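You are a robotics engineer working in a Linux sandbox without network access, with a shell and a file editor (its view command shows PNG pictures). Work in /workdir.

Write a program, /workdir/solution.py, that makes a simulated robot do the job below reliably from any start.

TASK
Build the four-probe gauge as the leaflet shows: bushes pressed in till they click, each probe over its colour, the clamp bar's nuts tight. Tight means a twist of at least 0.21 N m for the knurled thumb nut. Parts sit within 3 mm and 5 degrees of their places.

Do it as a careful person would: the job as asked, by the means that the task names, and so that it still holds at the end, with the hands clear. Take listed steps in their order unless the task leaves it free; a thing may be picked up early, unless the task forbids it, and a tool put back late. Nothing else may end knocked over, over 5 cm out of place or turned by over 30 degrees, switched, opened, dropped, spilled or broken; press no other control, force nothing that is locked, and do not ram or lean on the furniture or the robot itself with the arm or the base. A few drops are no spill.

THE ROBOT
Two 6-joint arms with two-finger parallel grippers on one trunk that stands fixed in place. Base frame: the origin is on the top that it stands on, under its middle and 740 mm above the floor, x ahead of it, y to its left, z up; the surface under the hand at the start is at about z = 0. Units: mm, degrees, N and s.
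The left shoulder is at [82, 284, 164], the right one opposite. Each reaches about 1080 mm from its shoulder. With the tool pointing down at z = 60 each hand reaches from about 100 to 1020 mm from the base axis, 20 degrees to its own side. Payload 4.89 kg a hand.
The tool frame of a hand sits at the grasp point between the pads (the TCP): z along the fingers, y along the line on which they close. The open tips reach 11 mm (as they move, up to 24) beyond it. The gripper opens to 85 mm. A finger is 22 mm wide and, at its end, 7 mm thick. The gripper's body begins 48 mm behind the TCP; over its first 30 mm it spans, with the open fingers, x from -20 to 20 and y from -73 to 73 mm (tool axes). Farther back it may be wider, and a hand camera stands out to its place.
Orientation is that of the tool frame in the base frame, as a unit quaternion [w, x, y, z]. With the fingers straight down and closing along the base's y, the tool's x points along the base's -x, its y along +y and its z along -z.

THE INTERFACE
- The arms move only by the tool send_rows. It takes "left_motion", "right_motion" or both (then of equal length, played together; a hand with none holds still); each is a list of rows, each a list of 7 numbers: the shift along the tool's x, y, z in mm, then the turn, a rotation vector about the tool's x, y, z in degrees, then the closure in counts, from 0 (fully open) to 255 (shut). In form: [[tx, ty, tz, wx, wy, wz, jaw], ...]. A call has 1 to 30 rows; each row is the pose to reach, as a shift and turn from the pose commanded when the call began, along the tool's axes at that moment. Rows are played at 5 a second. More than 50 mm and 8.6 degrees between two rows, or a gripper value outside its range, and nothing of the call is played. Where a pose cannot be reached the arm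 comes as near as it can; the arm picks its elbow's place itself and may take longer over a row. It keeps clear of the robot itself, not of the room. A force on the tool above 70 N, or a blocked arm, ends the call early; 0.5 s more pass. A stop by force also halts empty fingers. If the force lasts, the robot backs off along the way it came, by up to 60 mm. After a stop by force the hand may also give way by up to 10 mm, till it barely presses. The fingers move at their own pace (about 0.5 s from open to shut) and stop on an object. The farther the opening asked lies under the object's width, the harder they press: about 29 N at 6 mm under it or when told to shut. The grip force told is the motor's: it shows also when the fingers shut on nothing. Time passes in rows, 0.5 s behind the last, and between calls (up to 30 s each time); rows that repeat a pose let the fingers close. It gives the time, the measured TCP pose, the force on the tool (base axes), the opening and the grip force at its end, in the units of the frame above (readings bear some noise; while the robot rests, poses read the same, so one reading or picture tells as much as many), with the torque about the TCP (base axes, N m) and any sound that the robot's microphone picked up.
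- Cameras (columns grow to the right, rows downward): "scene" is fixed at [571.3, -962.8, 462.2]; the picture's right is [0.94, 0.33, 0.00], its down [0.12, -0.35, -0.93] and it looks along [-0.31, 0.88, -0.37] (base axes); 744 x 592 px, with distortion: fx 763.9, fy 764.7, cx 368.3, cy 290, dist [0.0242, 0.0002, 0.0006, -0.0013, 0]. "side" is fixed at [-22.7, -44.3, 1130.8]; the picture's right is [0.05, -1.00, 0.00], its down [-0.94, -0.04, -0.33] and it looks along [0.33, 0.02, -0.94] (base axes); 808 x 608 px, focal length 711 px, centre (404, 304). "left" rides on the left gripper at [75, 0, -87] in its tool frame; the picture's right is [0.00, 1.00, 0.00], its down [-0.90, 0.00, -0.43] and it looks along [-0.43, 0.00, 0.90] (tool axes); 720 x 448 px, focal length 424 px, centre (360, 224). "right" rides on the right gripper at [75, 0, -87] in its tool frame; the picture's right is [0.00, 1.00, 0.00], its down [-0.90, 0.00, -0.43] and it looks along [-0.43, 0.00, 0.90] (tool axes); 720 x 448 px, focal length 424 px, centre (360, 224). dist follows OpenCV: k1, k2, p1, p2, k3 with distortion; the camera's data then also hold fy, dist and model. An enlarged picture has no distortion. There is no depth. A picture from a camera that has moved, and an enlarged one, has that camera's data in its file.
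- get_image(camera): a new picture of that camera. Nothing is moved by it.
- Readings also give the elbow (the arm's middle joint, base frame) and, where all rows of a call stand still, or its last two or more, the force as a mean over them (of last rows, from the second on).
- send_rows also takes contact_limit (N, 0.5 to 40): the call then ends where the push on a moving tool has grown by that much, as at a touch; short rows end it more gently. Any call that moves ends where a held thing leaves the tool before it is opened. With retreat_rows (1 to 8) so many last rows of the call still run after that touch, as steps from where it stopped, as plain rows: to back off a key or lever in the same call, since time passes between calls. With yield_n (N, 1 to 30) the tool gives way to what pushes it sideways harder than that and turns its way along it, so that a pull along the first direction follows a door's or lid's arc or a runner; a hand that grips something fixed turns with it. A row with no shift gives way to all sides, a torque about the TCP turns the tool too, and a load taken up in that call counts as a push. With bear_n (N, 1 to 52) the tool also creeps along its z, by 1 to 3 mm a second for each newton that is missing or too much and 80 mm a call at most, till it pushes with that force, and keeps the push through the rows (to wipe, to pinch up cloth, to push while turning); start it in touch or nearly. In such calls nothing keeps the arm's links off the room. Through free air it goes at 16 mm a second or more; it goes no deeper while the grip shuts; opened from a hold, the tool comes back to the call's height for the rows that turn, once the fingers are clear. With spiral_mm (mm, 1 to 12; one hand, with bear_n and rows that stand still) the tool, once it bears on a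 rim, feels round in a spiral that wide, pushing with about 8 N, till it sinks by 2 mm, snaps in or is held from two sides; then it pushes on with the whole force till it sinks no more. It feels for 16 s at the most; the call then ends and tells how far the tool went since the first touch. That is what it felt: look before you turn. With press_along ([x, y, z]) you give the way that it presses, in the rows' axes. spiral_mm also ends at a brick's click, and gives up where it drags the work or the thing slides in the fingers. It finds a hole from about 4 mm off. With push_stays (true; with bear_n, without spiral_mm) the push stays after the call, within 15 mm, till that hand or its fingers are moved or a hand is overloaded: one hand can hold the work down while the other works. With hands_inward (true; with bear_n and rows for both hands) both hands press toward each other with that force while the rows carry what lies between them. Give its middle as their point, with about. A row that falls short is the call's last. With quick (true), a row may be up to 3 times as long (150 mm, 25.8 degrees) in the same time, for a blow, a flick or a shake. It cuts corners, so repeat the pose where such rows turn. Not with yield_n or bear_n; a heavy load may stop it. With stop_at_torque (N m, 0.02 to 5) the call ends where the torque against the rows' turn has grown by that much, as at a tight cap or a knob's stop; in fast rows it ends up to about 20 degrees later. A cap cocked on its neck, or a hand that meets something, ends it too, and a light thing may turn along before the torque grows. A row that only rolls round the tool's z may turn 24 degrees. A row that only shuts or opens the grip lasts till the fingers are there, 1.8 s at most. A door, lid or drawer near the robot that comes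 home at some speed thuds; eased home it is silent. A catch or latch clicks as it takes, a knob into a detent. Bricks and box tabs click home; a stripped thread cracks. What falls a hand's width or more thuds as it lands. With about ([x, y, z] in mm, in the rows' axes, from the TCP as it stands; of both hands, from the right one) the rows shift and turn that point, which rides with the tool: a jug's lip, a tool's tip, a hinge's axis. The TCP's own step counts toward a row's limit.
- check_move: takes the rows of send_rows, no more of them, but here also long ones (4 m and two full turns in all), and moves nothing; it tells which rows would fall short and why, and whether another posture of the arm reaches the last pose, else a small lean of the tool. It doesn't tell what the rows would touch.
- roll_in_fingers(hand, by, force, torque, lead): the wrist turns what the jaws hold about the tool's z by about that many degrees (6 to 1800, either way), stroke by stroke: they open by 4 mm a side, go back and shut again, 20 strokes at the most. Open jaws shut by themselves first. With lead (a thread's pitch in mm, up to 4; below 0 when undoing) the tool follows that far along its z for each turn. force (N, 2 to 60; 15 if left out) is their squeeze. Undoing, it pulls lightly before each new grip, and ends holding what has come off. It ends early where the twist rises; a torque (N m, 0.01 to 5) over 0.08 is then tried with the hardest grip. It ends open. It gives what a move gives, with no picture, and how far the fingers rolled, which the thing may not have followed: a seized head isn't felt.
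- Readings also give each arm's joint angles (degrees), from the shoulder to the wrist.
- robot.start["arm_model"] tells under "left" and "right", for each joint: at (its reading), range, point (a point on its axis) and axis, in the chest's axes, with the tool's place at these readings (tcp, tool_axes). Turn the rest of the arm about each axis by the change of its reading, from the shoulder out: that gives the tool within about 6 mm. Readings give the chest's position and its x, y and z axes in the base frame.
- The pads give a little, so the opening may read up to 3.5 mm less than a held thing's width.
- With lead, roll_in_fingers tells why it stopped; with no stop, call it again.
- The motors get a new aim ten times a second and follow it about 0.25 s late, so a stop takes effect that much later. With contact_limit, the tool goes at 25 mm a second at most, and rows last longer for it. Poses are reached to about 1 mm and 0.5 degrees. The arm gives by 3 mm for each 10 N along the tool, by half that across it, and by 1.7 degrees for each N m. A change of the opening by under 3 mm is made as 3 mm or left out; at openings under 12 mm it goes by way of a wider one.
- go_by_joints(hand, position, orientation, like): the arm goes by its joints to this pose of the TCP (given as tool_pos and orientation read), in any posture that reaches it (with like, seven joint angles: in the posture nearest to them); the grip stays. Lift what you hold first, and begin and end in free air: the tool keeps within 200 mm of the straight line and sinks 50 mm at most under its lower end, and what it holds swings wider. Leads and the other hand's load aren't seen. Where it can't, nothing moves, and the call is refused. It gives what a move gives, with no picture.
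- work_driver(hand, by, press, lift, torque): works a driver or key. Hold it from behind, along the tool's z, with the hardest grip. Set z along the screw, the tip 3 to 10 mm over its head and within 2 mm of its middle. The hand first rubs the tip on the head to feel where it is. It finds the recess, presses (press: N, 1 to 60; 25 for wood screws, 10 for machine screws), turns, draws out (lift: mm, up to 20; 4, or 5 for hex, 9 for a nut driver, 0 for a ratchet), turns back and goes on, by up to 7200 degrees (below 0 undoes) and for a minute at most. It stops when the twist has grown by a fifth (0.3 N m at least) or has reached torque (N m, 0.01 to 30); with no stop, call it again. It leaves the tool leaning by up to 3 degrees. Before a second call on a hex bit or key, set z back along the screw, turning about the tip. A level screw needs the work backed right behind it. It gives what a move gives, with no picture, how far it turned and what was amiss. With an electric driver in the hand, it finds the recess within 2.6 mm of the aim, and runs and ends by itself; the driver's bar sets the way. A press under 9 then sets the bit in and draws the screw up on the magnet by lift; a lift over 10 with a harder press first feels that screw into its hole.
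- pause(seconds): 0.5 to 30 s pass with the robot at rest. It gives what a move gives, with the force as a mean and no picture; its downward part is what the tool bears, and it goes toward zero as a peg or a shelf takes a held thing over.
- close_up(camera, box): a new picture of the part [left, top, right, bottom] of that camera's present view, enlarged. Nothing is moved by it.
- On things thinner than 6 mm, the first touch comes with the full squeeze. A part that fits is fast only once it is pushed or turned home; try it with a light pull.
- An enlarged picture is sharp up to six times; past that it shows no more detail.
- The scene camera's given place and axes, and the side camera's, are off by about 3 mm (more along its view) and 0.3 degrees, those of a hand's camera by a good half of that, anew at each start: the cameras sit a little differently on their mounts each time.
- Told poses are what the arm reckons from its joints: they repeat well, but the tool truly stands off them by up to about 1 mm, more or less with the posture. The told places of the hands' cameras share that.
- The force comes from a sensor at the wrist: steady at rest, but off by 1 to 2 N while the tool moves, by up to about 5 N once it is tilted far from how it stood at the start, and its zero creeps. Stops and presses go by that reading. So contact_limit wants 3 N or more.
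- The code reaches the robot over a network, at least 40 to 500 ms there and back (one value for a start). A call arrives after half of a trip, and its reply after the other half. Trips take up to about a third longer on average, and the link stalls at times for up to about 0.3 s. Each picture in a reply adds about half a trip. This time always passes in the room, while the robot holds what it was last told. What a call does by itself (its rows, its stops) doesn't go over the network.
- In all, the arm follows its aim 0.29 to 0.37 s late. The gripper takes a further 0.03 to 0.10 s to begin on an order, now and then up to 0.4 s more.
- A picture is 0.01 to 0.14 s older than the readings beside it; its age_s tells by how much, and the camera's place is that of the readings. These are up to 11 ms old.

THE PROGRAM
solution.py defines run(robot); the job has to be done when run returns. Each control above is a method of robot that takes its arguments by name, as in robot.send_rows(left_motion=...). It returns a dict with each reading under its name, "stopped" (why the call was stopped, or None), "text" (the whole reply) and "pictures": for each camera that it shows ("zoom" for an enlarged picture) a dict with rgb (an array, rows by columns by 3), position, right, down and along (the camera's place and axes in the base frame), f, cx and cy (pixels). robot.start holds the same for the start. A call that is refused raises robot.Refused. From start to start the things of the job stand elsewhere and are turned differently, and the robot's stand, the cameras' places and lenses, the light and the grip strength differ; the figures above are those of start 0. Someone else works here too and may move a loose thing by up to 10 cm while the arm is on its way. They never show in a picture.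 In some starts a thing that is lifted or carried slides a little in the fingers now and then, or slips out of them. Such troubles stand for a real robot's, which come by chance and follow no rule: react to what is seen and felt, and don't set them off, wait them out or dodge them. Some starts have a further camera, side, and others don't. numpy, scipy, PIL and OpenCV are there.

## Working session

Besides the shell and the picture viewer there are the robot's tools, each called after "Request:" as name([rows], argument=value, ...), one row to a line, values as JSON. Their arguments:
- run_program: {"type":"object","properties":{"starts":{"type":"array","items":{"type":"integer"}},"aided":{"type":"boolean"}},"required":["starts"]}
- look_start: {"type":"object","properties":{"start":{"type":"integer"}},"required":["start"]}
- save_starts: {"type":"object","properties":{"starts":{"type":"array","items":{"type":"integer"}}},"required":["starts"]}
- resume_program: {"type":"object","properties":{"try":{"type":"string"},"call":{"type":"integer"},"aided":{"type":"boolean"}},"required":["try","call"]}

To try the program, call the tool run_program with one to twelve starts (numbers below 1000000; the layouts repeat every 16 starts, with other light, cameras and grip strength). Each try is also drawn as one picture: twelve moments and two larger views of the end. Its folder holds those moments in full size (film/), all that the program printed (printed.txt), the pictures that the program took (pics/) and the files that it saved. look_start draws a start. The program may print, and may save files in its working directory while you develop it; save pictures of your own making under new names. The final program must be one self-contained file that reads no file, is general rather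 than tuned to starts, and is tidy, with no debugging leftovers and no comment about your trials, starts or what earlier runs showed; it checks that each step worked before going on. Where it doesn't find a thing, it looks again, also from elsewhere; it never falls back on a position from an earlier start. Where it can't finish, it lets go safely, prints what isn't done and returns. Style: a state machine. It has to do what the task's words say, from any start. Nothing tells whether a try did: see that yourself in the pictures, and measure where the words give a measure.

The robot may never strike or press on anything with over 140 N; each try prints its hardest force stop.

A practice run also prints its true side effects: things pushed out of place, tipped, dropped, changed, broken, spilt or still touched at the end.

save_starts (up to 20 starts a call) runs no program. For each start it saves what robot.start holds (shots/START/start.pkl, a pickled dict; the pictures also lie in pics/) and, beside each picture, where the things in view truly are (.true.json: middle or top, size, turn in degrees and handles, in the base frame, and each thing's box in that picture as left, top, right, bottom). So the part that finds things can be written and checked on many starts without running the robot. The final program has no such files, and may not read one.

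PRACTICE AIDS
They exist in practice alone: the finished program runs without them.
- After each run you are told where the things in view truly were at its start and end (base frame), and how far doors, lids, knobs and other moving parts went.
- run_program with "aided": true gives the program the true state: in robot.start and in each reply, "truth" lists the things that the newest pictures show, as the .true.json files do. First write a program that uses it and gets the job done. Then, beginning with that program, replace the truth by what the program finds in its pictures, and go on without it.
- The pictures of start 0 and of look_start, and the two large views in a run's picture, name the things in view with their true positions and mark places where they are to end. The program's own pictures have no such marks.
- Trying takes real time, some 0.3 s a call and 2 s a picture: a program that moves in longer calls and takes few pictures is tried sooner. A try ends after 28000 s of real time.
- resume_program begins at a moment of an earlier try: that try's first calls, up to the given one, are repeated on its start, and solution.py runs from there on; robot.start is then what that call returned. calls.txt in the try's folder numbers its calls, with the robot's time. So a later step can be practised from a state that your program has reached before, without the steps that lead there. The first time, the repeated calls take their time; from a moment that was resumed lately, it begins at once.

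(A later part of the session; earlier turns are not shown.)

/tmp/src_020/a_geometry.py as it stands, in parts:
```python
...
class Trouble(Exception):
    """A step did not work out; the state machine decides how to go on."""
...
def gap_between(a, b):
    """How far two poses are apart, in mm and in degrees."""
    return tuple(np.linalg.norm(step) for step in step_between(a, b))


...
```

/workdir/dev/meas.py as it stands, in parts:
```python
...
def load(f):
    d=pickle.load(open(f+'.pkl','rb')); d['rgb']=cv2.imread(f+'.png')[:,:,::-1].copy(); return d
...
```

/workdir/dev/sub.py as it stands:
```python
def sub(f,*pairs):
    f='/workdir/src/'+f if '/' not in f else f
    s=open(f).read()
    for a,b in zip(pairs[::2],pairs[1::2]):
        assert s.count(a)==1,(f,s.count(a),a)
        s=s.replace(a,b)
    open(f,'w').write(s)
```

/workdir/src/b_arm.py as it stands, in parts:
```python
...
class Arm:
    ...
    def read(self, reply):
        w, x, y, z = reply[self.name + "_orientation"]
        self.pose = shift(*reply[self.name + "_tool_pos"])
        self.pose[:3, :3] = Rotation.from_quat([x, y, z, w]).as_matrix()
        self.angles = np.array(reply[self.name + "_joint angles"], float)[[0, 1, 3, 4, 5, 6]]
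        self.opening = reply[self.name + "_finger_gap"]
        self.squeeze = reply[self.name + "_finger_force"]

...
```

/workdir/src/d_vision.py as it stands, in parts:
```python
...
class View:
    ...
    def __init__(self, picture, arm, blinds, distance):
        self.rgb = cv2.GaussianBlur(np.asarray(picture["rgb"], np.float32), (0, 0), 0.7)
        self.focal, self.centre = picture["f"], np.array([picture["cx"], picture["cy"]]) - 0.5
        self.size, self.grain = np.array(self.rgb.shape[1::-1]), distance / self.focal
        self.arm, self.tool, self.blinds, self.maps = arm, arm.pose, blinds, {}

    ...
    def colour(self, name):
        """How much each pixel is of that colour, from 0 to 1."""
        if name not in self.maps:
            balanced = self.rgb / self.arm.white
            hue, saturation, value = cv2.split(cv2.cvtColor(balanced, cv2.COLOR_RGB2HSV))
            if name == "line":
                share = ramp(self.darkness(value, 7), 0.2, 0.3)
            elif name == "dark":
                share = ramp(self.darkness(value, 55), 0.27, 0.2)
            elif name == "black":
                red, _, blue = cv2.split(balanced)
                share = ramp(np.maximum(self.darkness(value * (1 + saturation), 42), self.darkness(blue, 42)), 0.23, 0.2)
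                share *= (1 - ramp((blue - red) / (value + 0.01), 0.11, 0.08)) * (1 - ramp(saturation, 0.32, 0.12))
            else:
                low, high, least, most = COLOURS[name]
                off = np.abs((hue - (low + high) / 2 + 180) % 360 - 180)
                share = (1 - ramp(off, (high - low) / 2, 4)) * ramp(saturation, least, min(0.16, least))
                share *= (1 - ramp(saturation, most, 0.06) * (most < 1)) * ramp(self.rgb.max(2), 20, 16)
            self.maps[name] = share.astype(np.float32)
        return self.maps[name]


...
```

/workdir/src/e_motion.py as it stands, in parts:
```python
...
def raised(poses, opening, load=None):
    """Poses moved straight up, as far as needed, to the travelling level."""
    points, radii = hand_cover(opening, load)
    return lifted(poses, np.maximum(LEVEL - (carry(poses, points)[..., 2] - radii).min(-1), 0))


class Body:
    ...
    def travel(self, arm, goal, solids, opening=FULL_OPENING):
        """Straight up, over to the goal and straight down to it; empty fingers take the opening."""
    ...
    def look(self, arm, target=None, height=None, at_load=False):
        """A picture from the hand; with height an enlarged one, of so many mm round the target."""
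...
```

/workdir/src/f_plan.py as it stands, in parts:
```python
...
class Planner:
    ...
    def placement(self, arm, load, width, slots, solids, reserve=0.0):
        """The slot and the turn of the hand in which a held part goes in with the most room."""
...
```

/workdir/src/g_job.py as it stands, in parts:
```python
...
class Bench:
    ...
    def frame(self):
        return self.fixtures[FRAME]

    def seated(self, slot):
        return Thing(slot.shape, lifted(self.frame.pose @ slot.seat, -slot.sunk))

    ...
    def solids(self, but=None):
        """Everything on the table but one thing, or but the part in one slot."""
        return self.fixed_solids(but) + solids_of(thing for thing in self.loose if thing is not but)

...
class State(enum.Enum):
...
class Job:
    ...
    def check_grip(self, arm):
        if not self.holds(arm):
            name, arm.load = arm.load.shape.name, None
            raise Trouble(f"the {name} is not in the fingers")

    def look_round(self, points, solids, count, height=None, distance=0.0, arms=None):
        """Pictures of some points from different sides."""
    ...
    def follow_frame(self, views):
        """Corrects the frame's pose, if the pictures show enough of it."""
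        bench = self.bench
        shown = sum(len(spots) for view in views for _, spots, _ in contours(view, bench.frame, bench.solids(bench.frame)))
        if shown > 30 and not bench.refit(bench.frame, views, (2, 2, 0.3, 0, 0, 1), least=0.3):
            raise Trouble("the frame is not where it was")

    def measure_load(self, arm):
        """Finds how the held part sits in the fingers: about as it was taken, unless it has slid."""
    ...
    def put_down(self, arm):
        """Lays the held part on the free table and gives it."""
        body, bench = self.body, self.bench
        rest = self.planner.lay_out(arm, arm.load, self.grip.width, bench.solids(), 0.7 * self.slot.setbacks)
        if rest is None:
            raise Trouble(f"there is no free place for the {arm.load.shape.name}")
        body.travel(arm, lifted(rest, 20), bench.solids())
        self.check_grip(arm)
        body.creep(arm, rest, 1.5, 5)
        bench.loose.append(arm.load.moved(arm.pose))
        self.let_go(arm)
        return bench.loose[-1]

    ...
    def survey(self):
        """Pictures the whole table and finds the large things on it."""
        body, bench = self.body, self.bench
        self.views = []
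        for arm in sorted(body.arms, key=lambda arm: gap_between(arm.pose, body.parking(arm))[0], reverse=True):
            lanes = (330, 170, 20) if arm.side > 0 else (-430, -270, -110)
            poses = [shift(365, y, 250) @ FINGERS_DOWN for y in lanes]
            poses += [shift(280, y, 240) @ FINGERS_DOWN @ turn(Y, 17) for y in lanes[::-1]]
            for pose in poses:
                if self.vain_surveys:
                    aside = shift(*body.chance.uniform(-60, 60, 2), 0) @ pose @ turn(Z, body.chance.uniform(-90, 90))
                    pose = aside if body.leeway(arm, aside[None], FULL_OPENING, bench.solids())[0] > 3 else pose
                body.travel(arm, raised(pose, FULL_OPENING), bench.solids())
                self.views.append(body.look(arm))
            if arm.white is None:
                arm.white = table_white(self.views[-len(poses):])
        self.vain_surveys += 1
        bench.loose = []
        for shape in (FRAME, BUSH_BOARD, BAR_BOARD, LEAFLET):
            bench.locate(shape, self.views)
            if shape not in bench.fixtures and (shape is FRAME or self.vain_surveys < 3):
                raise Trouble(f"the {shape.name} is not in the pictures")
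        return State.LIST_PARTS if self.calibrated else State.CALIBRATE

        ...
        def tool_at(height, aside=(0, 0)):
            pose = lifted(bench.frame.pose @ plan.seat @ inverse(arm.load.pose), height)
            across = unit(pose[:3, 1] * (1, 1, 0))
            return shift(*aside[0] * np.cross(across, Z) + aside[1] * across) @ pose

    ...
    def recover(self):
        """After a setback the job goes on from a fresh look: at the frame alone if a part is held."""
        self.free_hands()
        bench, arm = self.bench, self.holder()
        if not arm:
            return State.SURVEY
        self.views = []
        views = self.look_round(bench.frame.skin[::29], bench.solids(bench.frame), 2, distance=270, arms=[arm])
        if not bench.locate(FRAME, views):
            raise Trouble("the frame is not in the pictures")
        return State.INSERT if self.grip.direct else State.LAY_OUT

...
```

```bash
cd /workdir && diff <(sed -n '/def insert/,/def confirm/p' src/g_job.py) <(sed -n '/def insert/,/def confirm/p' runs/022_start41/solution.py 2>/dev/null); ls runs/022_start41 | grep -v state_ ; grep -c "load" runs/022_start*/log.txt; grep -A14 "STATE insert" runs/022_start39/log.txt | cut -c1-220 | head -80
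```

```text
11c11
<         for _ in range(4):
---
>         for _ in range(3):
25,26d24
<         else:
<             raise Trouble(f"the {arm.load.shape.name} does not sit still in the fingers")
37,38d34
<             if np.any(np.greater(gap_between(arm.commanded, tool_at(stroke + 10)), (12, 8))):
<                 raise Trouble(f"the {arm.load.shape.name} has slid in the fingers")
calls.pkl
calls.txt
film
film.png
log.txt
pics
printed.txt
solution.py
start.pkl
runs/022_start0/log.txt:30
runs/022_start33/log.txt:33
runs/022_start39/log.txt:33
runs/022_start4/log.txt:38
runs/022_start40/log.txt:32
runs/022_start41/log.txt:34
runs/022_start42/log.txt:32
runs/022_start47/log.txt:32
[  60   351s] STATE insert bush at -60 mm
[  64   366s]       load [-5.16  0.05 17.92] axis [ 0.91  0.   -0.41] lean 65.8 [0.75] bush [350.7 -30.6 178.1] tilt 1 (err [-0.2 -0.7  0.1] true tilt 0)
[  67   372s]       load [-5.19 -0.   17.92] axis [ 0.91  0.   -0.41] lean 65.7 [0.78] bush [351.2 -30.3 178.6] tilt 0 (err [ 0.1 -0.3 -0.4] true tilt 1)
[  69   377s]       fit refit q 0.67 moved [ 0.5 -0.2 -0. ] 0.2deg frame [326.4 -85.1  -0. ] tilt 0 (err [ 0.4 -0.1 -0. ] true tilt 0)
[  70   378s]       load [-5.13  0.   17.9 ] axis [ 0.91  0.   -0.4 ] lean 66.2 [0.77] bush [351.2 -30.3 102.7] tilt 0 (err [ 0.2 -0.4 -0.3] true tilt 0)
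[  72   387s]     send_rows left {'contact_limit': 7} [355.4, -44.5, 93.0] F [-1.8, -1.3, -0.2] gap 21.2 29.5  
[  75   395s] STATE confirm bush at +60 mm
[  77   400s]       fit refit q 0.87 moved [-0.4 -0.   0.3] 0.0deg frame [326.  -85.1   0.3] tilt 0 (err [-0.  -0.1  0.3] true tilt 0)
[  77   400s]       fit depth_in q 0.87 moved [ 0.2 -0.2  0.8] 0.3deg bush [351.4 -30.9  77.6] tilt 0 (err [ 0.4  0.1 -0.4] true tilt 0)
[  77   400s] STATE press bush at +60 mm
[  80   414s]     send_rows left {'contact_limit': 34.0} [351.4, -31.1, 104.8] F [0.1, 0.1, 1.4] gap 0.0 20.0 STOP stopped in row 23 (left hand): the force on the tool changed by as much as was asked; the commanded pose 
[  82   419s] STATE choose bush at +60 mm
[  82   419s] STATE examine bush at -60 mm
[  88   437s]       fit refit q 0.68 moved [-0.1 -0.2 -0.1] 0.0deg bush board [317.9 178.6  -0.1] tilt 0 (err [-0.1 -0.4 -0.1] true tilt 0)
[  88   438s]       part 0.78 bush [402.  188.1  28.1] tilt 1 (err [ 0.1  0.  -0.9] true tilt 0)
--
[  95   473s] STATE insert bush at -60 mm
[  98   485s]       fit refit q 0.70 moved [-0.3  0.   0.1] 0.0deg frame [325.7 -85.1   0.1] tilt 0 (err [-0.3 -0.1  0.1] true tilt 0)
[  99   486s]       load [-0.1   0.05 16.71] axis [-0.01 -0.   -1.  ] lean 0.6 [0.77] bush [334.1 -67.2 178.4] tilt 1 (err [-0.  -0.1 -0.6] true tilt 1)
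[ 101   491s]       fit refit q 0.70 moved [-0.   0.2  0. ] 0.0deg frame [325.7 -84.9   0. ] tilt 0 (err [-0.3  0.1  0. ] true tilt 0)
[ 102   492s]       load [-0.1   0.06 16.73] axis [-0.01 -0.   -1.  ] lean 0.6 [0.76] bush [334.1 -67.2 178.4] tilt 0 (err [ 0.1 -0.1  0.4] true tilt 1)
[ 104   498s]       fit refit q 0.65 moved [ 0.  -0.1  0.2] 0.0deg frame [325.7 -85.    0.2] tilt 0 (err [-0.3 -0.   0.2] true tilt 0)
[ 105   500s]       load [-0.07  0.03 16.68] axis [-0.02 -0.   -1.  ] lean 1.0 [0.72] bush [334.  -67.3 102.1] tilt 0 (err [-0.1 -0.3  0.1] true tilt 1)
[ 107   511s]     send_rows left {'contact_limit': 7} [334.0, -67.0, 97.0] F [0.0, 0.7, -0.3] gap 21.2 28.6  
[ 110   518s] STATE confirm bush at +20 mm
[ 112   521s]       fit refit q 0.62 moved [0.  0.3 0.2] 0.0deg frame [325.7 -84.8   0.2] tilt 0 (err [-0.3  0.2  0.2] true tilt 0)
[ 112   521s]       fit depth_in q 0.85 moved [ 0.3 -0.   0.9] 0.1deg bush [334.4 -66.6  77.5] tilt 0 (err [ 0.4  0.4 -0.5] true tilt 0)
[ 112   521s] STATE press bush at +20 mm
[ 115   536s]     send_rows left {'contact_limit': 34.0} [334.9, -67.3, 104.8] F [0.7, -0.5, 1.3] gap 0.0 20.6 STOP stopped in row 24 (left hand): the force on the tool changed by as much as was asked; the commanded pose
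[ 117   542s] STATE choose bush at +20 mm
[ 117   542s] STATE examine bush at -60 mm
--
[ 130   581s] STATE insert bush at -60 mm
[ 133   593s]       fit refit q 0.80 moved [-0.  -0.3  0.2] 0.0deg frame [325.7 -85.1   0.2] tilt 0 (err [-0.3 -0.1  0.2] true tilt 0)
[ 134   595s]       load [ 5.18 -0.07 15.89] axis [-0.18  0.   -0.98] lean 10.5 [0.71] bush [ 317.5 -103.3  177.8] tilt 1 (err [-0.5 -0.2 -0.2] true tilt 2)
[ 136   599s]       fit refit q 0.81 moved [0.2 0.4 0.3] 0.0deg frame [325.9 -84.7   0.3] tilt 0 (err [-0.1  0.3  0.3] true tilt 0)
[ 137   601s]       load [ 5.18 -0.08 15.86] axis [-0.18  0.   -0.98] lean 10.5 [0.56] bush [ 317.5 -103.5  177.8] tilt 0 (err [0.5 0.5 0.8] true tilt 1)
[ 139   605s]       fit refit q 0.79 moved [ 0.  -0.2  0.2] 0.0deg frame [325.9 -84.9   0.2] tilt 0 (err [-0.1  0.1  0.2] true tilt 0)
[ 140   606s]       load [ 5.18 -0.09 15.94] axis [-0.18  0.   -0.98] lean 10.5 [0.67] bush [ 318.1 -102.9  177.8] tilt 0 (err [0.1 0.1 0.8] true tilt 1)
[ 142   610s]       fit refit q 0.73 moved [-0.  -0.1  0.4] 0.0deg frame [325.9 -85.    0.4] tilt 0 (err [-0.1  0.   0.4] true tilt 0)
[ 143   611s]       load [ 5.19 -0.08 15.98] axis [-0.19  0.   -0.98] lean 10.7 [0.69] bush [ 317.8 -103.   102.3] tilt 0 (err [-0.2 -0.   0.3] true tilt 1)
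[ 145   620s]     send_rows left {'contact_limit': 7} [317.5, -101.1, 97.7] F [-0.8, 0.0, 0.8] gap 22.1 28.6  
[ 148   626s] STATE confirm bush at -20 mm
[ 150   629s]       fit refit q 0.83 moved [ 0.2 -0.4  0.3] 0.2deg frame [326.1 -85.3   0.3] tilt 0 (err [ 0.1 -0.3  0.3] true tilt 0)
[ 150   629s]       fit depth_in q 0.82 moved [0.3 0.3 1. ] 0.4deg bush [ 318.  -103.1   77.8] tilt 0 (err [-0.  -0.  -0.2] true tilt 0)
[ 150   629s] STATE press bush at -20 mm
[ 153   643s]     send_rows left {'contact_limit': 34.0} [317.6, -103.8, 104.9] F [0.2, 0.5, 1.1] gap 0.0 23.7 STOP stopped in row 23 (left hand): the force on the tool changed by as much as was asked; the commanded pose
--
[ 168   688s] STATE insert bush at -60 mm
[ 171   698s]       fit refit q 0.73 moved [-0.5  0.3  0.2] 0.2deg frame [325.7 -85.    0.2] tilt 0 (err [-0.3  0.   0.2] true tilt 0)
[ 172   700s]       load [ 5.17 -0.03 16.6 ] axis [-0.01 -0.   -1.  ] lean 0.3 [0.6] bush [ 300.2 -139.9  178.8] tilt 2 (err [ 0.  -0.  -0.2] true tilt 1)
[ 174   705s]       fit refit q 0.82 moved [-0.1  0.1  0.2] 0.0deg frame [325.5 -84.8   0.2] tilt 0 (err [-0.5  0.2  0.2] true tilt 0)
[ 175   706s]       load [ 5.19 -0.02 16.6 ] axis [-0. -0. -1.] lean 0.2 [0.53] bush [ 301.3 -139.4  178.5] tilt 0 (err [ 0.3  0.6 -0.5] true tilt 0)
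[ 177   711s]       fit refit q 0.82 moved [-0.  -0.2  0.3] 0.1deg frame [325.5 -85.    0.3] tilt 0 (err [-0.5 -0.   0.3] true tilt 0)
[ 178   712s]       load [ 5.22 -0.02 16.48] axis [-0.01 -0.   -1.  ] lean 0.4 [0.59] bush [ 300.9 -139.6  178.9] tilt 0 (err [-0.2  0.4 -0.1] true tilt 0)
[ 180   718s]       fit refit q 0.81 moved [0.1 0.1 0.5] 0.0deg frame [325.6 -85.    0.5] tilt 0 (err [-0.4  0.   0.5] true tilt 0)
[ 181   719s]       load [ 5.21  0.   16.73] axis [-0.01 -0.   -1.  ] lean 0.4 [0.54] bush [ 300.5 -139.4  102.9] tilt 1 (err [ 0.5  0.5 -0.1] true tilt 1)
[ 183   730s]     send_rows left {'contact_limit': 7} [303.7, -135.2, 98.3] F [-0.4, 0.4, -0.3] gap 21.6 29.6  
[ 186   737s] STATE confirm bush at -60 mm
[ 188   740s]       fit refit q 0.90 moved [0.4 0.6 0.4] 0.0deg frame [326.  -84.4   0.4] tilt 0 (err [-0.   0.6  0.4] true tilt 0)
[ 188   740s]       fit depth_in q 0.83 moved [ 0.2 -0.   0.1] 0.6deg bush [ 300.9 -138.9   77. ] tilt 1 (err [-0.   0.1 -1. ] true tilt 0)
[ 188   740s] STATE press bush at -60 mm
[ 191   755s]     send_rows left {'contact_limit': 34.0} [300.8, -139.1, 105.0] F [-0.1, 0.3, 1.3] gap 0.0 20.2 STOP stopped in row 23 (left hand): the force on the tool changed by as much as was asked; the commanded pos
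--
[ 206   822s] STATE insert yellow probe at +20 mm
[ 209   835s]       fit refit q 0.92 moved [ 0.4 -0.3  0.2] 0.0deg frame [326.4 -84.7   0.2] tilt 0 (err [0.4 0.3 0.2] true tilt 0)
[ 212   841s]       load [-0.35 -0.01 16.75] axis [-0.02  0.01 -1.  ] lean 1.0 [0.88] yellow probe [334.3 -66.8 229. ] tilt 1 (err [-0.6 -0.5 -1. ] true tilt 1)
[ 214   847s]       fit refit q 0.73 moved [ 0.  -0.2  0.1] 0.1deg frame [326.4 -84.9   0.1] tilt 0 (err [0.4 0.1 0.1] true tilt 0)
[ 217   852s]       load [-0.42 -0.02 16.85] axis [-0.02  0.   -1.  ] lean 1.0 [0.82] yellow probe [335.1 -66.7 229.2] tilt 0 (err [ 0.2  0.2 -0.8] true tilt 1)
[ 219   858s]       fit refit q 0.80 moved [0.3 0.  0. ] 0.1deg frame [326.7 -84.8   0. ] tilt 0 (err [0.7 0.2 0. ] true tilt 0)
[ 222   862s]       load [-0.36 -0.02 16.73] axis [-0.02  0.   -1.  ] lean 1.0 [0.88] yellow probe [335.3 -66.5 228.8] tilt 0 (err [ 0.2 -0.4 -1.2] true tilt 1)
[ 224   869s]       fit refit q 0.80 moved [-0.2 -0.2 -0.1] 0.0deg frame [326.5 -85.   -0.1] tilt 0 (err [ 0.5 -0.  -0.1] true tilt 0)
[ 227   874s]       load [-0.38 -0.02 16.75] axis [-0.02  0.   -1.  ] lean 1.0 [0.85] yellow probe [334.9 -66.7 162. ] tilt 0 (err [-0.  -0.7 -1. ] true tilt 1)
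[ 229   885s]     send_rows left {'contact_limit': 7} [335.2, -66.5, 156.5] F [-0.2, 0.7, 0.3] gap 17.7 19.7  
[ 230   901s]     send_rows left {'contact_limit': 4} [334.6, -66.5, 112.2] F [-0.1, 0.4, -0.2] gap 17.7 19.6  
[ 231   907s]     send_rows left {'contact_limit': 4} [334.6, -66.5, 106.4] F [-0.4, 0.6, 0.2] gap 17.7 19.9 STOP stopped in row 4 (left hand): the force on the tool changed by as much as was asked; the commanded pose no
[ 234   914s] STATE confirm yellow probe at +20 mm
[ 236   918s]       fit refit q 0.56 moved [-0.2  0.1  0.1] 0.1deg frame [326.3 -84.9   0.1] tilt 0 (err [0.3 0.1 0.1] true tilt 0)
[ 236   918s]       fit depth_in q 0.74 moved [-0.4  0.1 -1.2] 0.2deg yellow probe [334.3 -66.6  88.9] tilt 0 (err [-0.7  0.5 -1.1] true tilt 0)
--
```

```bash
cd /workdir && cat dev/rep.py; export OMP_NUM_THREADS=1 OPENBLAS_NUM_THREADS=1; cat > /tmp/t.py <<'E'
import pickle, numpy as np
from scipy.spatial.transform import Rotation as R
def calls(run):
    f=open(f'/workdir/runs/{run}/calls.pkl','rb'); out=[]
    while True:
        try: out.append(pickle.load(f))
        except EOFError: return out
C=calls('022_start39')
for a,b in ((60,71),(130,144),(168,182),(206,228)):
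    for k in range(a,b):
        n,kw,r=C[k]
        if n=='send_rows':
            w,x,y,z=r['left_orientation']; m=R.from_quat([x,y,z,w]).as_matrix()
            print(k+1,r['left_tool_pos'],np.degrees(np.arctan2(m[1,1],m[0,1])).round(1),np.round(r['left_joint angles']))
    print()
E
python3 /tmp/t.py; for s in 100 101 102; do ls -la runs/024_start$s; cat runs/024_start$s/printed.txt 2>/dev/null; done
```

```text
"""offline access to recorded runs: job,R=snap(run,prefix)"""
import glob,sys,os,time,pickle
_cwd=os.getcwd(); os.makedirs('/tmp/rep',exist_ok=True)
for f in sorted(glob.glob('/workdir/src/*.py')): exec(compile(open(f).read(),f,'exec'))
exec(compile(open('/workdir/dev/devwrap.py').read().replace("open('log.txt', 'w', buffering=1)","sys.stdout"),'devwrap','exec'))
DEV['replay']=True
_lib=open('/workdir/dev/lib.py').read(); exec('def draw'+_lib.split('def draw')[1])
def grid(ims,cols,scale=1):
    ims=[cv2.resize(i,None,fx=scale,fy=scale,interpolation=cv2.INTER_AREA) for i in ims]
    H=max(i.shape[0] for i in ims);W=max(i.shape[1] for i in ims); M=np.zeros((-(-len(ims)//cols)*H,cols*W,3),np.uint8)
    for k,i in enumerate(ims): M[k//cols*H:k//cols*H+i.shape[0],k%cols*W:k%cols*W+i.shape[1]]=i
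    return M
def calls(run):
    out=[]; f=open(f'/workdir/runs/{run}/calls.pkl','rb')
    try:
        while 1: out.append(pickle.load(f))
    except EOFError: return out
class Diverged(Exception): pass
class Replay(Rec):
    class Refused(Exception): pass
    def __init__(s,run,n):
        s.start=pickle.load(open(f'/workdir/runs/{run}/start.pkl','rb')); s.calls=calls(run); s.n=n
        first=int(os.path.basename(sorted(glob.glob(f'/workdir/runs/{run}/state_*'))[0])[6:10]); s.n-=first
        for c in s.calls[:s.n]:
            if c[2].get('truth') and c[2]['pictures']: DEV['truth']=c[2]['truth']
    def __getattr__(s,name):
        def f(**kw):
            if s.n>=len(s.calls) or s.calls[s.n][0]!=name: raise Diverged(name)
            r=dict(s.calls[s.n][2]); s.n+=1
            r['pictures']={c:dict(p,rgb=cv2.imdecode(p['rgb'],1)) for c,p in r['pictures'].items()}
            if r.get('truth') and r['pictures']: DEV['truth']=r['truth']
            return r
        return f
def snap(run,prefix):
    f=sorted(glob.glob(f'/workdir/runs/{run}/state_*{prefix}*'))[0]
    R=Replay(run,int(os.path.basename(f)[6:10])); return load_job(f,R),R
def recorded_views(job,R,until):
    """the views that were taken between the snapshot and call number `until` (count from the snapshot)"""
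    views=[]
    for name,kw,r in R.calls[R.n:R.n+until]:
        if name in('get_image','close_up'):
            arm=next(a for a in job.body.arms if a.name==kw['camera']); o=job.body.other(arm); p=list(r['pictures'].values())[0]
            c=arm.pose@arm.mount
            views.append(View(dict(p,rgb=cv2.imdecode(p['rgb'],1)),arm,[s.moved(arm.pose) for s in hand_blinds(arm.opening)]+arm.solids(arm.angles)[:3]+o.solids(o.angles)+TRUNK,(c[2,3]-20)/max(-c[2,2],.6)))
            if r.get('truth'): DEV['truth']=r['truth']
        else:
            for a in job.body.arms: a.read(r)
    return views
61 [186.7, 168.2, 87.0] 92.4 [ 41. -26.   0. 152. 134.  96.  43.]
62 [351.9, -44.7, 190.3] 5.0 [ 55.  46.   0.  55.  39. 117. -13.]
65 [354.9, -44.1, 190.6] 15.1 [ 52.  49.   0.  50.  35. 110. -10.]
68 [354.8, -44.1, 114.7] 15.0 [ 52.  52.   0.  56.  44. 110.  -9.]
71 [355.7, -44.2, 108.4] 15.0 [ 52.  53.   0.  56.  44. 110. -10.]

131 [228.5, 291.5, 95.9] -101.7 [  0. -35.   0. 149. 104.  91. 168.]
132 [318.2, -101.5, 194.4] 155.3 [ 55.  18.   0.  91. 103. 100. 120.]
135 [318.0, -101.3, 194.3] 165.3 [ 54.  18.   0.  91. 102.  98. 129.]
138 [318.3, -100.7, 194.4] 175.1 [ 53.  18.   0.  90. 100.  97. 139.]
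141 [318.0, -100.8, 119.0] 175.1 [ 53.  22.   0.  96. 110.  97. 139.]
144 [317.5, -100.7, 113.1] 175.0 [ 53.  23.   0.  96. 111.  97. 139.]

169 [309.2, 118.6, 95.5] 90.0 [ 30.  -5.   0. 134. 130.  90.  30.]
170 [304.7, -136.7, 195.3] 125.0 [ 53.  17.   0.  93. 110.  89.  88.]
173 [304.9, -135.7, 195.1] 135.2 [ 54.  17.   0.  93. 110.  90.  99.]
176 [303.8, -135.3, 195.4] 145.3 [ 54.  17.   0.  93. 110.  90. 109.]
179 [303.3, -135.1, 119.6] 145.2 [ 54.  21.   0. 100. 121.  90. 109.]
182 [303.4, -135.2, 113.9] 145.2 [ 54.  22.   0.  99. 121.  90. 109.]

207 [363.4, 251.3, 186.3] -30.0 [   6.  -20.    0.  130.  110.   90. -114.]
208 [334.7, -66.4, 245.7] -45.0 [ 46.   8.   0.  96. 104.  90. -88.]
213 [335.7, -66.3, 246.0] -64.7 [  46.    8.    0.   96.  104.   89. -108.]
218 [336.0, -66.3, 245.5] -74.9 [  46.    9.    0.   96.  104.   89. -119.]
223 [335.5, -66.5, 178.7] -74.9 [  46.   11.    0.  103.  114.   89. -119.]
228 [335.8, -66.3, 172.8] -74.9 [  46.   12.    0.  103.  115.   89. -119.]

total 120
drwxr-xr-x  4 agent agent   4096 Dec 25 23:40 .
drwxr-xr-x 75 agent agent   4096 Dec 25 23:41 ..
drwxr-xr-x  2 agent agent   4096 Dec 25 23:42 .link
drwxr-xr-x  2 agent agent   4096 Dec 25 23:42 pics
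-rw-r--r--  1 agent agent      0 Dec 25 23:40 printed.txt
-rw-r--r--  1 agent agent 104284 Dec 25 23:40 solution.py
total 120
drwxr-xr-x  4 agent agent   4096 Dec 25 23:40 .
drwxr-xr-x 75 agent agent   4096 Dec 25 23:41 ..
drwxr-xr-x  2 agent agent   4096 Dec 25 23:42 .link
drwxr-xr-x  2 agent agent   4096 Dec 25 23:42 pics
-rw-r--r--  1 agent agent      0 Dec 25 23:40 printed.txt
-rw-r--r--  1 agent agent 104284 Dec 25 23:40 solution.py
total 120
drwxr-xr-x  4 agent agent   4096 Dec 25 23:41 .
drwxr-xr-x 75 agent agent   4096 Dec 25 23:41 ..
drwxr-xr-x  2 agent agent   4096 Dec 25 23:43 .link
drwxr-xr-x  2 agent agent   4096 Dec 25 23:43 pics
-rw-r--r--  1 agent agent      0 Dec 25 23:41 printed.txt
-rw-r--r--  1 agent agent 104284 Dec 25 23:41 solution.py
```

```bash
cd /workdir && for s in 100 101 102 103 104 105 106 107 108 109 110 111; do echo $s $(stat -c %y runs/024_start$s/solution.py | cut -c12-19) $(stat -c %y runs/024_start$s/pics | cut -c12-19) $(ls runs/024_start$s/pics | wc -l) $(ls runs/024_start$s); done; for s in 0 4 39 40 41 42 47 33; do echo $s $(stat -c %y runs/022_start$s/solution.py | cut -c12-19) $(stat -c %y runs/022_start$s/pics | cut -c12-19); done; free -m; df -h /workdir | tail -1; du -sh runs
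```

```text
100 23:40:35 23:42:49 48 pics printed.txt solution.py
101 23:40:25 23:42:48 48 pics printed.txt solution.py
102 23:41:04 23:43:07 40 pics printed.txt solution.py
103 23:39:49 00:21:06 446 calls.txt film film.png pics printed.txt solution.py
104 23:40:59 23:45:03 44 pics printed.txt solution.py
105 23:39:50 23:42:19 48 pics printed.txt solution.py
106 23:40:59 23:43:11 48 pics printed.txt solution.py
107 23:41:04 00:20:37 462 calls.txt film film.png pics printed.txt solution.py
108 23:39:55 00:23:11 530 calls.txt film film.png pics printed.txt solution.py
109 23:40:23 00:17:49 638 calls.txt film film.png pics printed.txt solution.py
110 23:40:26 23:42:54 48 pics printed.txt solution.py
111 23:39:55 23:42:06 48 pics printed.txt solution.py
0 21:06:30 21:48:45
4 21:05:33 21:46:08
39 21:06:32 21:42:24
40 21:06:31 21:42:07
41 21:06:32 22:19:37
42 21:05:32 21:40:05
47 21:05:34 21:49:43
33 21:05:33 21:43:30
               total        used        free      shared  buff/cache   available
Mem:            3984         366        3493          13         362        3617
Swap:              0           0           0
/dev/vda        252G   12G   70G  15% /
10G	runs
```

```bash
cd /workdir && export OMP_NUM_THREADS=1 OPENBLAS_NUM_THREADS=1; python3 - <<'E'
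exec(open('/workdir/dev/sub.py').read())
sub('g_job.py',
'''        for _ in range(4):
            plan = self.planner.placement(arm, arm.load, self.grip.width, slots, bench.solids())
            if not plan:
                self.grip.direct = False
                return State.LAY_OUT
            self.slot, slots = plan.slot, [plan.slot]
            above = raised(tool_at(plan.slot.stroke + 14), arm.opening, arm.load)
            if np.all(np.less(gap_between(arm.commanded, above), (6, 5))) and self.views:
                break
            body.travel(arm, above, bench.solids())
            self.check_grip(arm)
            self.views = [body.look(arm, bench.seated(plan.slot).at)]
            self.follow_frame(self.views)
            self.measure_load(arm)
        else:
            raise Trouble(f"the {arm.load.shape.name} does not sit still in the fingers")
        views, self.views, stroke = self.views, [], plan.slot.stroke
''','''        def measure(earlier_views):
            self.check_grip(arm)
            view = body.look(arm, bench.seated(plan.slot).at)
            self.follow_frame(earlier_views + [view])
            self.measure_load(arm)
            return [view]

        def sits_as_planned(mm, degrees):
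            return np.all(np.less(gap_between(planned, arm.load.pose), (mm, degrees)))

        for _ in range(3):
            planned = arm.load.pose
            plan = self.planner.placement(arm, arm.load, self.grip.width, slots, bench.solids())
            if not plan:
                self.grip.direct = False
                return State.LAY_OUT
            self.slot, slots = plan.slot, [plan.slot]
            body.travel(arm, raised(tool_at(plan.slot.stroke + 14), arm.opening, arm.load), bench.solids())
            views = measure([])
            if sits_as_planned(1.2, 3):
                break
        if not sits_as_planned(6, 8):
            raise Trouble(f"the {arm.load.shape.name} does not sit still in the fingers")
        stroke = plan.slot.stroke
''',
'''            self.check_grip(arm)
            self.follow_frame(views + [body.look(arm, bench.seated(plan.slot).at)])
            self.measure_load(arm)
            if np.any(np.greater(gap_between(arm.commanded, tool_at(stroke + 10)), (12, 8))):
''','''            measure(views)
            if not sits_as_planned(10, 10):
''',
'''        self.views = []
        views = self.look_round(bench.frame.skin''','''        views = self.look_round(bench.frame.skin''')
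sub('d_vision.py',
'''        self.arm, self.tool, self.blinds, self.maps = arm, arm.pose, blinds, {}''',
'''        self.arm, self.tool, self.blinds, self.maps = arm, arm.pose, blinds, {}''',
'''        """How much each pixel is of that colour, from 0 to 1."""''',
'''        """How much each pixel is of that colour, from 0 to 1. Only the latest map is kept."""''',
'''            self.maps[name] = share.astype(np.float32)''','''            self.maps = {name: share.astype(np.float32)}''')
E
python3 /tmp/mem.py; grep -n "self.views" src/g_job.py
```

```text
loaded 171.8828125 112.26953125
survey 200 200 7.6 12 [1, 1, 1, 1, 1, 1, 1, 1, 1, 1, 1, 1]
calibrate 240 239 6.2 20 [1, 1, 1, 1, 1, 1, 1, 1, 1, 1, 1, 1, 1, 1, 1, 1, 1, 1, 1, 1]
list_parts 266 231 18.3 0 []
choose 266 231 0.0 0 []
examine 266 231 1.9 0 []
pick 266 231 1.3 0 []
85:        self.views, self.calibrated, self.inspected = [], False, False
250:        self.views = []
260:                self.views.append(body.look(arm))
262:                arm.white = table_white(self.views[-len(poses):])
266:            bench.locate(shape, self.views)
279:            self.views += views
285:        colours = read_patches(bench.frame, self.views, bench.solids())
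290:            bench.refit(thing, self.views)
299:            bench.loose = list(filter(None, [find_bar(self.views, bench.solids())]))
300:        bench.loose += find_parts(wanted, self.views, bench.solids())
301:        self.views = []
```

```bash
cd /workdir && tail -45 runs/024_start109/calls.txt | tr '\n' ';'; ls runs/024_start109/pics | grep png | tail -30 | tr '\n' ' '
```

```text
537 1160.5 s close_up;538 1161.3 s close_up;539 1162.2 s close_up;540 1164.9 s send_rows;541 1165.5 s get_image;542 1166.3 s close_up;543 1167.2 s close_up;544 1168.0 s close_up;545 1170.7 s send_rows;546 1171.3 s get_image;547 1172.2 s close_up;548 1173.1 s close_up;549 1173.9 s close_up;550 1176.7 s send_rows;551 1177.2 s get_image;552 1178.2 s close_up;553 1179.0 s close_up;554 1179.8 s close_up;555 1182.8 s send_rows;556 1183.3 s get_image;557 1189.9 s send_rows;558 1190.5 s get_image;559 1195.3 s send_rows;560 1195.9 s get_image;561 1196.8 s close_up;562 1197.6 s close_up;563 1198.5 s close_up;564 1201.8 s send_rows;565 1202.3 s get_image;566 1203.2 s close_up;567 1204.1 s close_up;568 1204.9 s close_up;569 1207.5 s send_rows;570 1212.2 s send_rows;571 1214.4 s send_rows;572 1216.7 s send_rows;573 1219.4 s send_rows;574 1221.4 s send_rows;575 1223.8 s send_rows;576 1224.3 s close_up;577 1226.9 s send_rows;578 1227.4 s close_up;579 1232.6 s send_rows;580 1233.2 s close_up;581 1239.2 s send_rows;590_left.png 592_left.png 593_zoom.png 594_zoom.png 595_zoom.png 597_left.png 598_zoom.png 599_zoom.png 600_zoom.png 602_left.png 603_zoom.png 604_zoom.png 605_zoom.png 607_left.png 608_zoom.png 609_zoom.png 610_zoom.png 612_left.png 614_left.png 616_left.png 617_zoom.png 618_zoom.png 619_zoom.png 621_left.png 622_zoom.png 623_zoom.png 624_zoom.png 633_zoom.png 635_zoom.png 637_zoom.png 
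```

View /workdir/runs/024_start109/film.png

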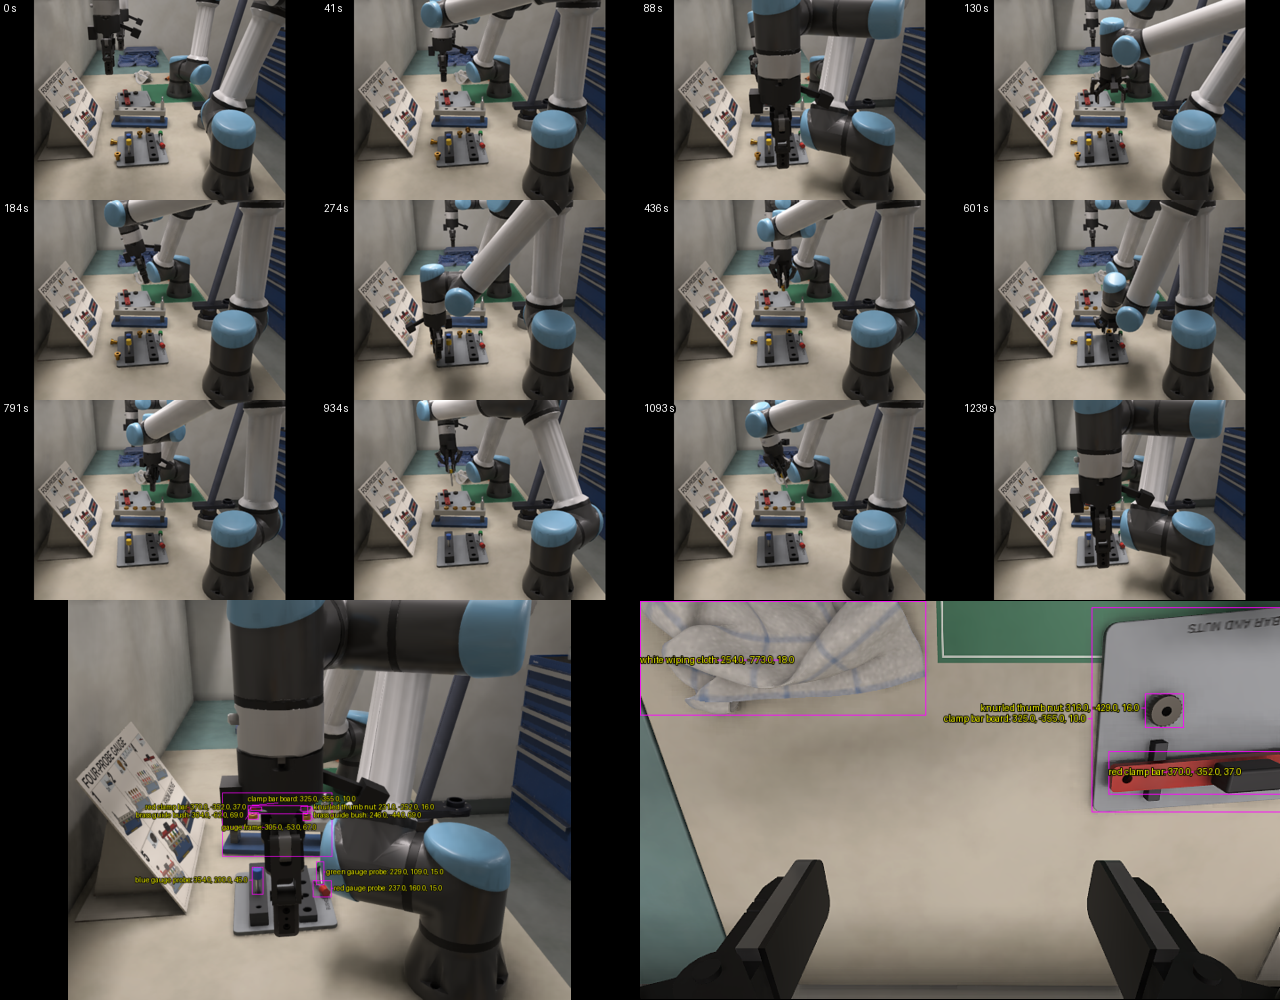

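```bash
cd /workdir && python3 - <<'E'
import cv2,numpy as np
P='runs/024_start109/pics/'
names=['607_left','608_zoom','610_zoom','616_left','617_zoom','619_zoom','621_left','622_zoom','624_zoom','633_zoom','635_zoom','637_zoom']
ims=[cv2.resize(cv2.imread(P+n+'.png'),(540,336)) for n in names]
for i,n in zip(ims,names): cv2.putText(i,n,(5,18),0,0.6,(0,255,255),2)
cv2.imwrite('v/a.png',np.vstack([np.hstack(ims[k:k+3]) for k in range(0,12,3)]))
E
cat runs/024_start109/pics/621_left.json | head -c 600
```

```text
{"position": [305.0, -56.2, 288.2], "right": [-0.3283, -0.9446, 0.0029], "down": [-0.9445, 0.3283, 0.0077], "along": [-0.0082, -0.0003, -1.0], "f": 424.1, "cx": 360.0, "cy": 224.0, "age_s": 0.108}
```

View /workdir/v/a.png

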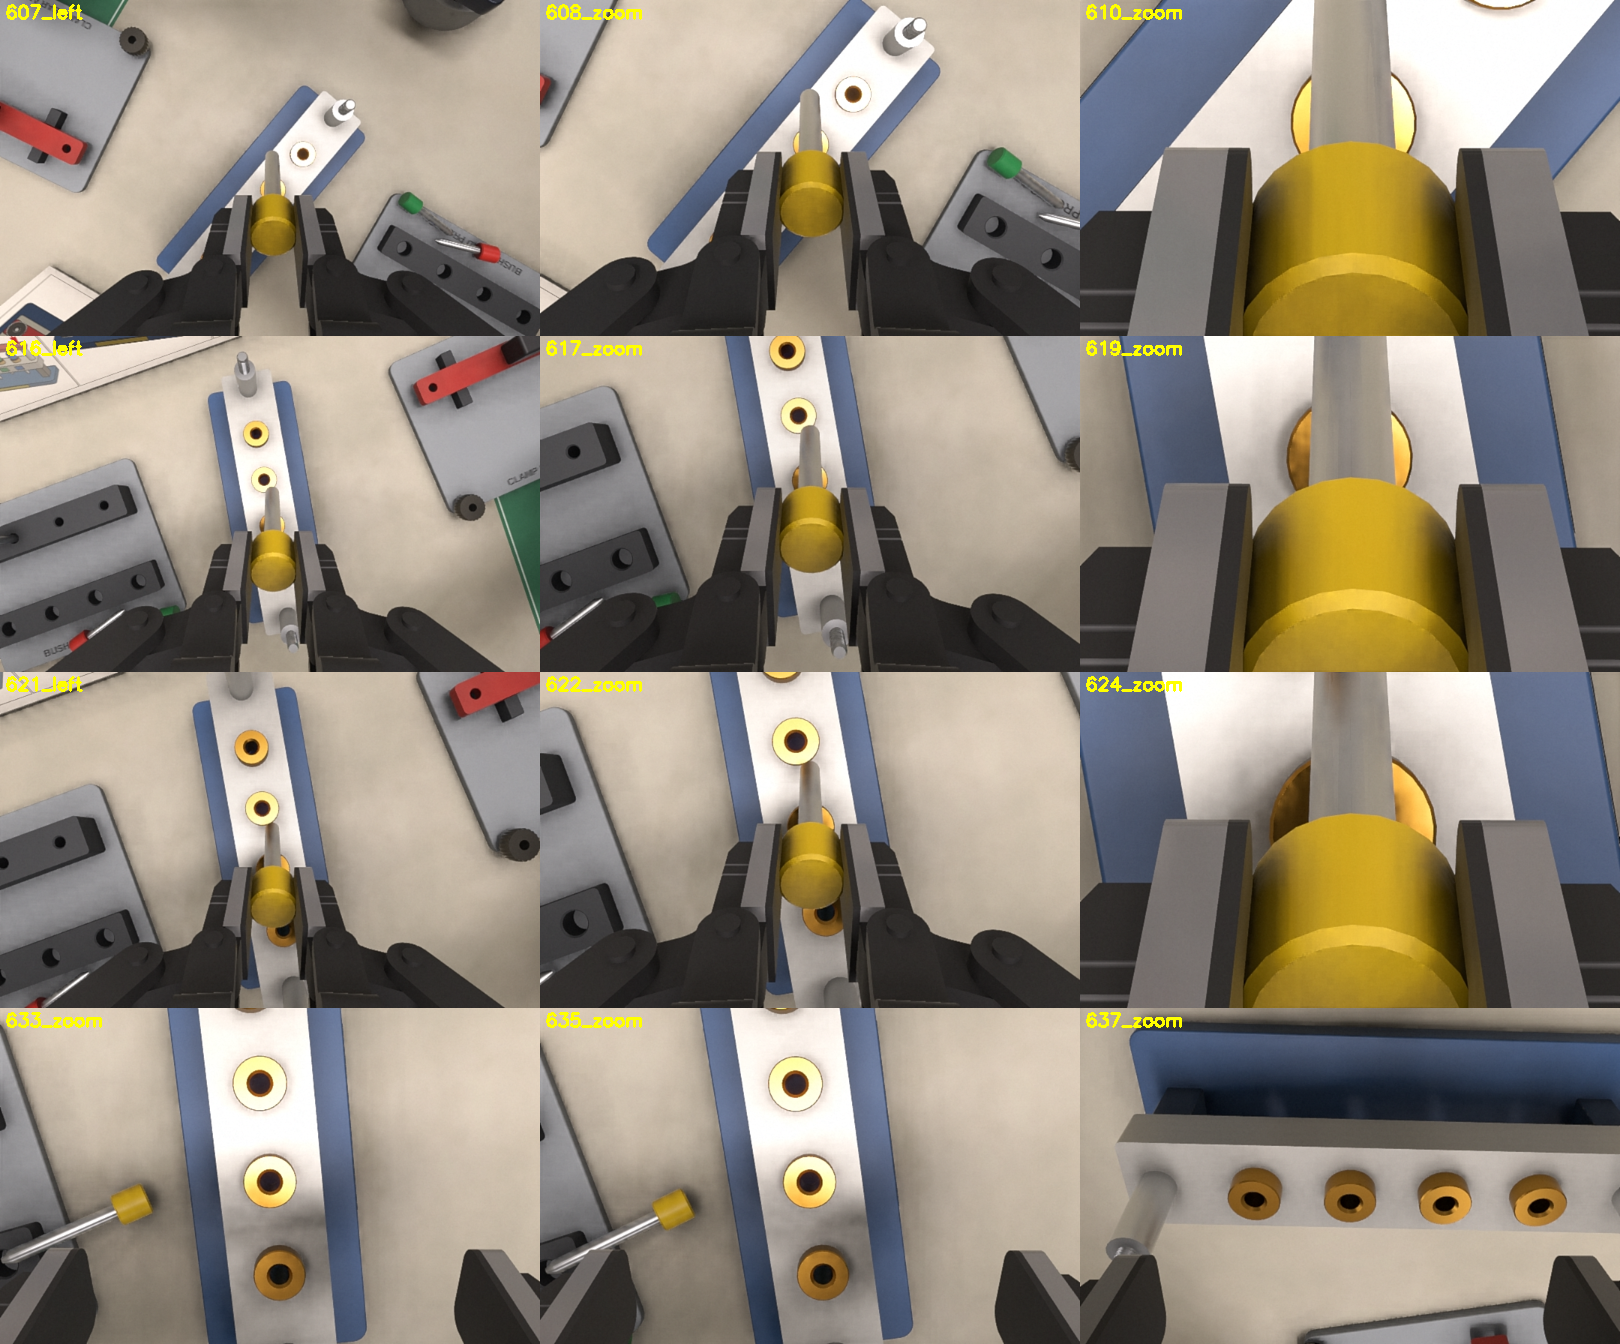

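```bash
cd /workdir && python3 - <<'E'
import glob,json,numpy as np,os
for f in sorted(glob.glob('runs/024_start109/pics/*_left.json')):
    n=int(os.path.basename(f)[:3])
    if n<370: continue
    j=json.load(open(f)); z=-0.43*np.array(j['down'])+0.903*np.array(j['along']); x=-0.903*np.array(j['down'])-0.43*np.array(j['along'])
    print(n,j['position'],round(float(np.degrees(np.arctan2(-x[2],-z[2]))),1),round(float(np.degrees(np.arctan2(j['right'][1],j['right'][0])))),end=' | ')
E
ls runs/024_start109/pics | grep png | awk -F_ '$1>365 && $1<430' | tr '\n' ' '
```

```text
394 [229.0, -98.9, 332.8] -0.2 131 | 399 [247.6, -117.5, 332.3] 0.5 151 | 404 [270.7, -67.0, 354.9] -25.1 141 | 409 [268.1, -64.7, 355.0] -25.3 131 | 415 [269.3, -74.7, 352.0] -17.9 120 | 417 [305.1, 153.2, 305.9] 12.2 1 | 419 [287.8, -29.2, 355.1] -25.0 -9 | 424 [283.4, -28.5, 355.1] -25.0 1 | 429 [276.6, -29.9, 354.6] -25.1 21 | 434 [269.2, -34.1, 354.9] -25.0 41 | 439 [280.4, -18.8, 352.1] -17.9 37 | 442 [365.1, -250.7, 305.8] 11.8 -163 | 444 [277.9, -70.8, 355.2] -25.0 161 | 449 [273.6, -69.9, 354.7] -24.9 151 | 454 [271.2, -67.5, 355.7] -25.1 141 | 459 [268.3, -65.3, 354.7] -25.1 131 | 464 [271.2, -76.3, 352.8] -18.2 125 | 466 [290.6, 152.1, 305.0] 12.2 5 | 468 [287.1, -29.0, 354.6] -25.0 -9 | 473 [283.3, -27.6, 355.6] -25.0 1 | 479 [276.7, -29.9, 355.4] -25.2 21 | 484 [270.7, -33.6, 355.3] -25.1 41 | 489 [275.8, -22.8, 352.7] -17.8 46 | 491 [328.0, -258.2, 305.9] 11.8 -173 | 493 [273.9, -69.5, 355.0] -25.1 151 | 498 [270.6, -66.8, 355.0] -25.1 141 | 503 [269.0, -64.4, 354.9] -25.3 131 | 508 [266.2, -61.6, 355.1] -25.2 121 | 514 [267.4, -71.3, 352.3] -18.1 116 | 516 [321.9, 151.7, 306.1] 12.1 -4 | 518 [287.4, -28.3, 354.6] -24.8 -9 | 523 [283.1, -28.7, 355.8] -25.3 1 | 528 [277.0, -29.8, 355.3]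 -25.0 21 | 533 [270.2, -33.9, 354.9] -24.9 41 | 538 [278.4, -21.3, 352.8] -18.0 42 | 540 [311.7, -259.3, 306.0] 12.1 -178 | 542 [273.5, -70.0, 354.5] -25.0 151 | 548 [271.3, -68.1, 354.6] -25.0 141 | 553 [269.3, -65.1, 354.8] -25.3 131 | 558 [266.3, -62.0, 355.4] -25.1 121 | 563 [266.3, -68.6, 352.6] -17.8 112 | 565 [403.7, 128.5, 305.4] 12.1 -28 | 567 [287.3, -28.6, 355.3] -24.9 -9 | 572 [283.2, -28.2, 355.0] -24.9 1 | 577 [276.5, -29.8, 354.9] -24.8 21 | 582 [270.7, -34.1, 355.1] -25.1 41 | 587 [276.4, -22.3, 352.2] -17.9 45 | 590 [320.4, -258.7, 304.9] 12.0 -176 | 592 [274.4, -69.2, 355.0] -25.3 151 | 597 [271.8, -66.4, 355.4] -25.2 141 | 602 [268.2, -65.8, 355.2] -24.9 131 | 607 [266.0, -62.2, 355.4] -25.1 121 | 612 [265.5, -65.8, 352.3] -18.2 107 | 614 [418.4, 120.0, 305.9] 12.0 -33 | 616 [305.3, -56.1, 355.5] -25.0 -109 | 621 [305.0, -56.2, 288.2] -25.0 -109 | 371_zoom.png 379_zoom.png 381_zoom.png 383_zoom.png 387_zoom.png 394_left.png 395_zoom.png 396_zoom.png 397_zoom.png 399_left.png 400_zoom.png 401_zoom.png 402_zoom.png 404_left.png 405_zoom.png 406_zoom.png 407_zoom.png 409_left.png 411_zoom.png 412_zoom.png 413_zoom.png 415_left.png 417_left.png 419_left.png 420_zoom.png 421_zoom.png 422_zoom.png 424_left.png 425_zoom.png 426_zoom.png 427_zoom.png 429_left.png 
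```

```bash
cd /workdir && python3 - <<'E'
import cv2,numpy as np
P='runs/024_start109/pics/'
names=['395_zoom','396_zoom','397_zoom','400_zoom','401_zoom','402_zoom','405_zoom','406_zoom','407_zoom']
ims=[cv2.resize(cv2.imread(P+n+'.png'),(540,336)) for n in names]
for i,n in zip(ims,names): cv2.putText(i,n,(5,18),0,0.6,(0,255,255),2)
cv2.imwrite('v/a.png',np.vstack([np.hstack(ims[k:k+3]) for k in range(0,9,3)]))
E
cat runs/024_start109/pics/402_zoom.json; ls runs/024_start109/pics | grep png | head -40 | tr '\n' ' '; ls dev
```

```text
{"position": [247.6, -117.5, 332.3], "right": [-0.8725, 0.4885, 0.0022], "down": [0.4401, 0.7839, 0.4381], "along": [0.2123, 0.3832, -0.8989], "f": 2009.0, "cx": 350.5, "cy": 314.0, "age_s": 0.104}000_left.png 000_right.png 000_scene.png 000_side.png 006_right.png 009_right.png 011_right.png 014_right.png 016_right.png 019_right.png 023_left.png 025_left.png 028_left.png 030_left.png 033_left.png 035_left.png 040_right.png 042_right.png 046_right.png 049_right.png 054_left.png 056_left.png 059_left.png 062_left.png 064_zoom.png 067_zoom.png 069_zoom.png 076_zoom.png 087_left.png 089_left.png 091_left.png 094_left.png 096_left.png 098_left.png 102_right.png 104_right.png 107_right.png 109_right.png 111_right.png 114_right.png bar.py
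base0.py
cal.py
colors.py
devwrap.py
ex.py
exp_motion.py
final_v1.py
kin0.py
lg.sh
lib.py
mc.py
mcd.py
mcf.py
mcframe.py
mcpath.py
meas.py
mont.py
nutex.py
nutflip.py
nutload.py
rep.py
sub.py
surv.py
sv.py
t1.py
t2.py
t3.py
t4.py
t5.py
t6.py
t7.py
t8.py
t9.py
u1.py
u2.py
u3.py
u4.py
```

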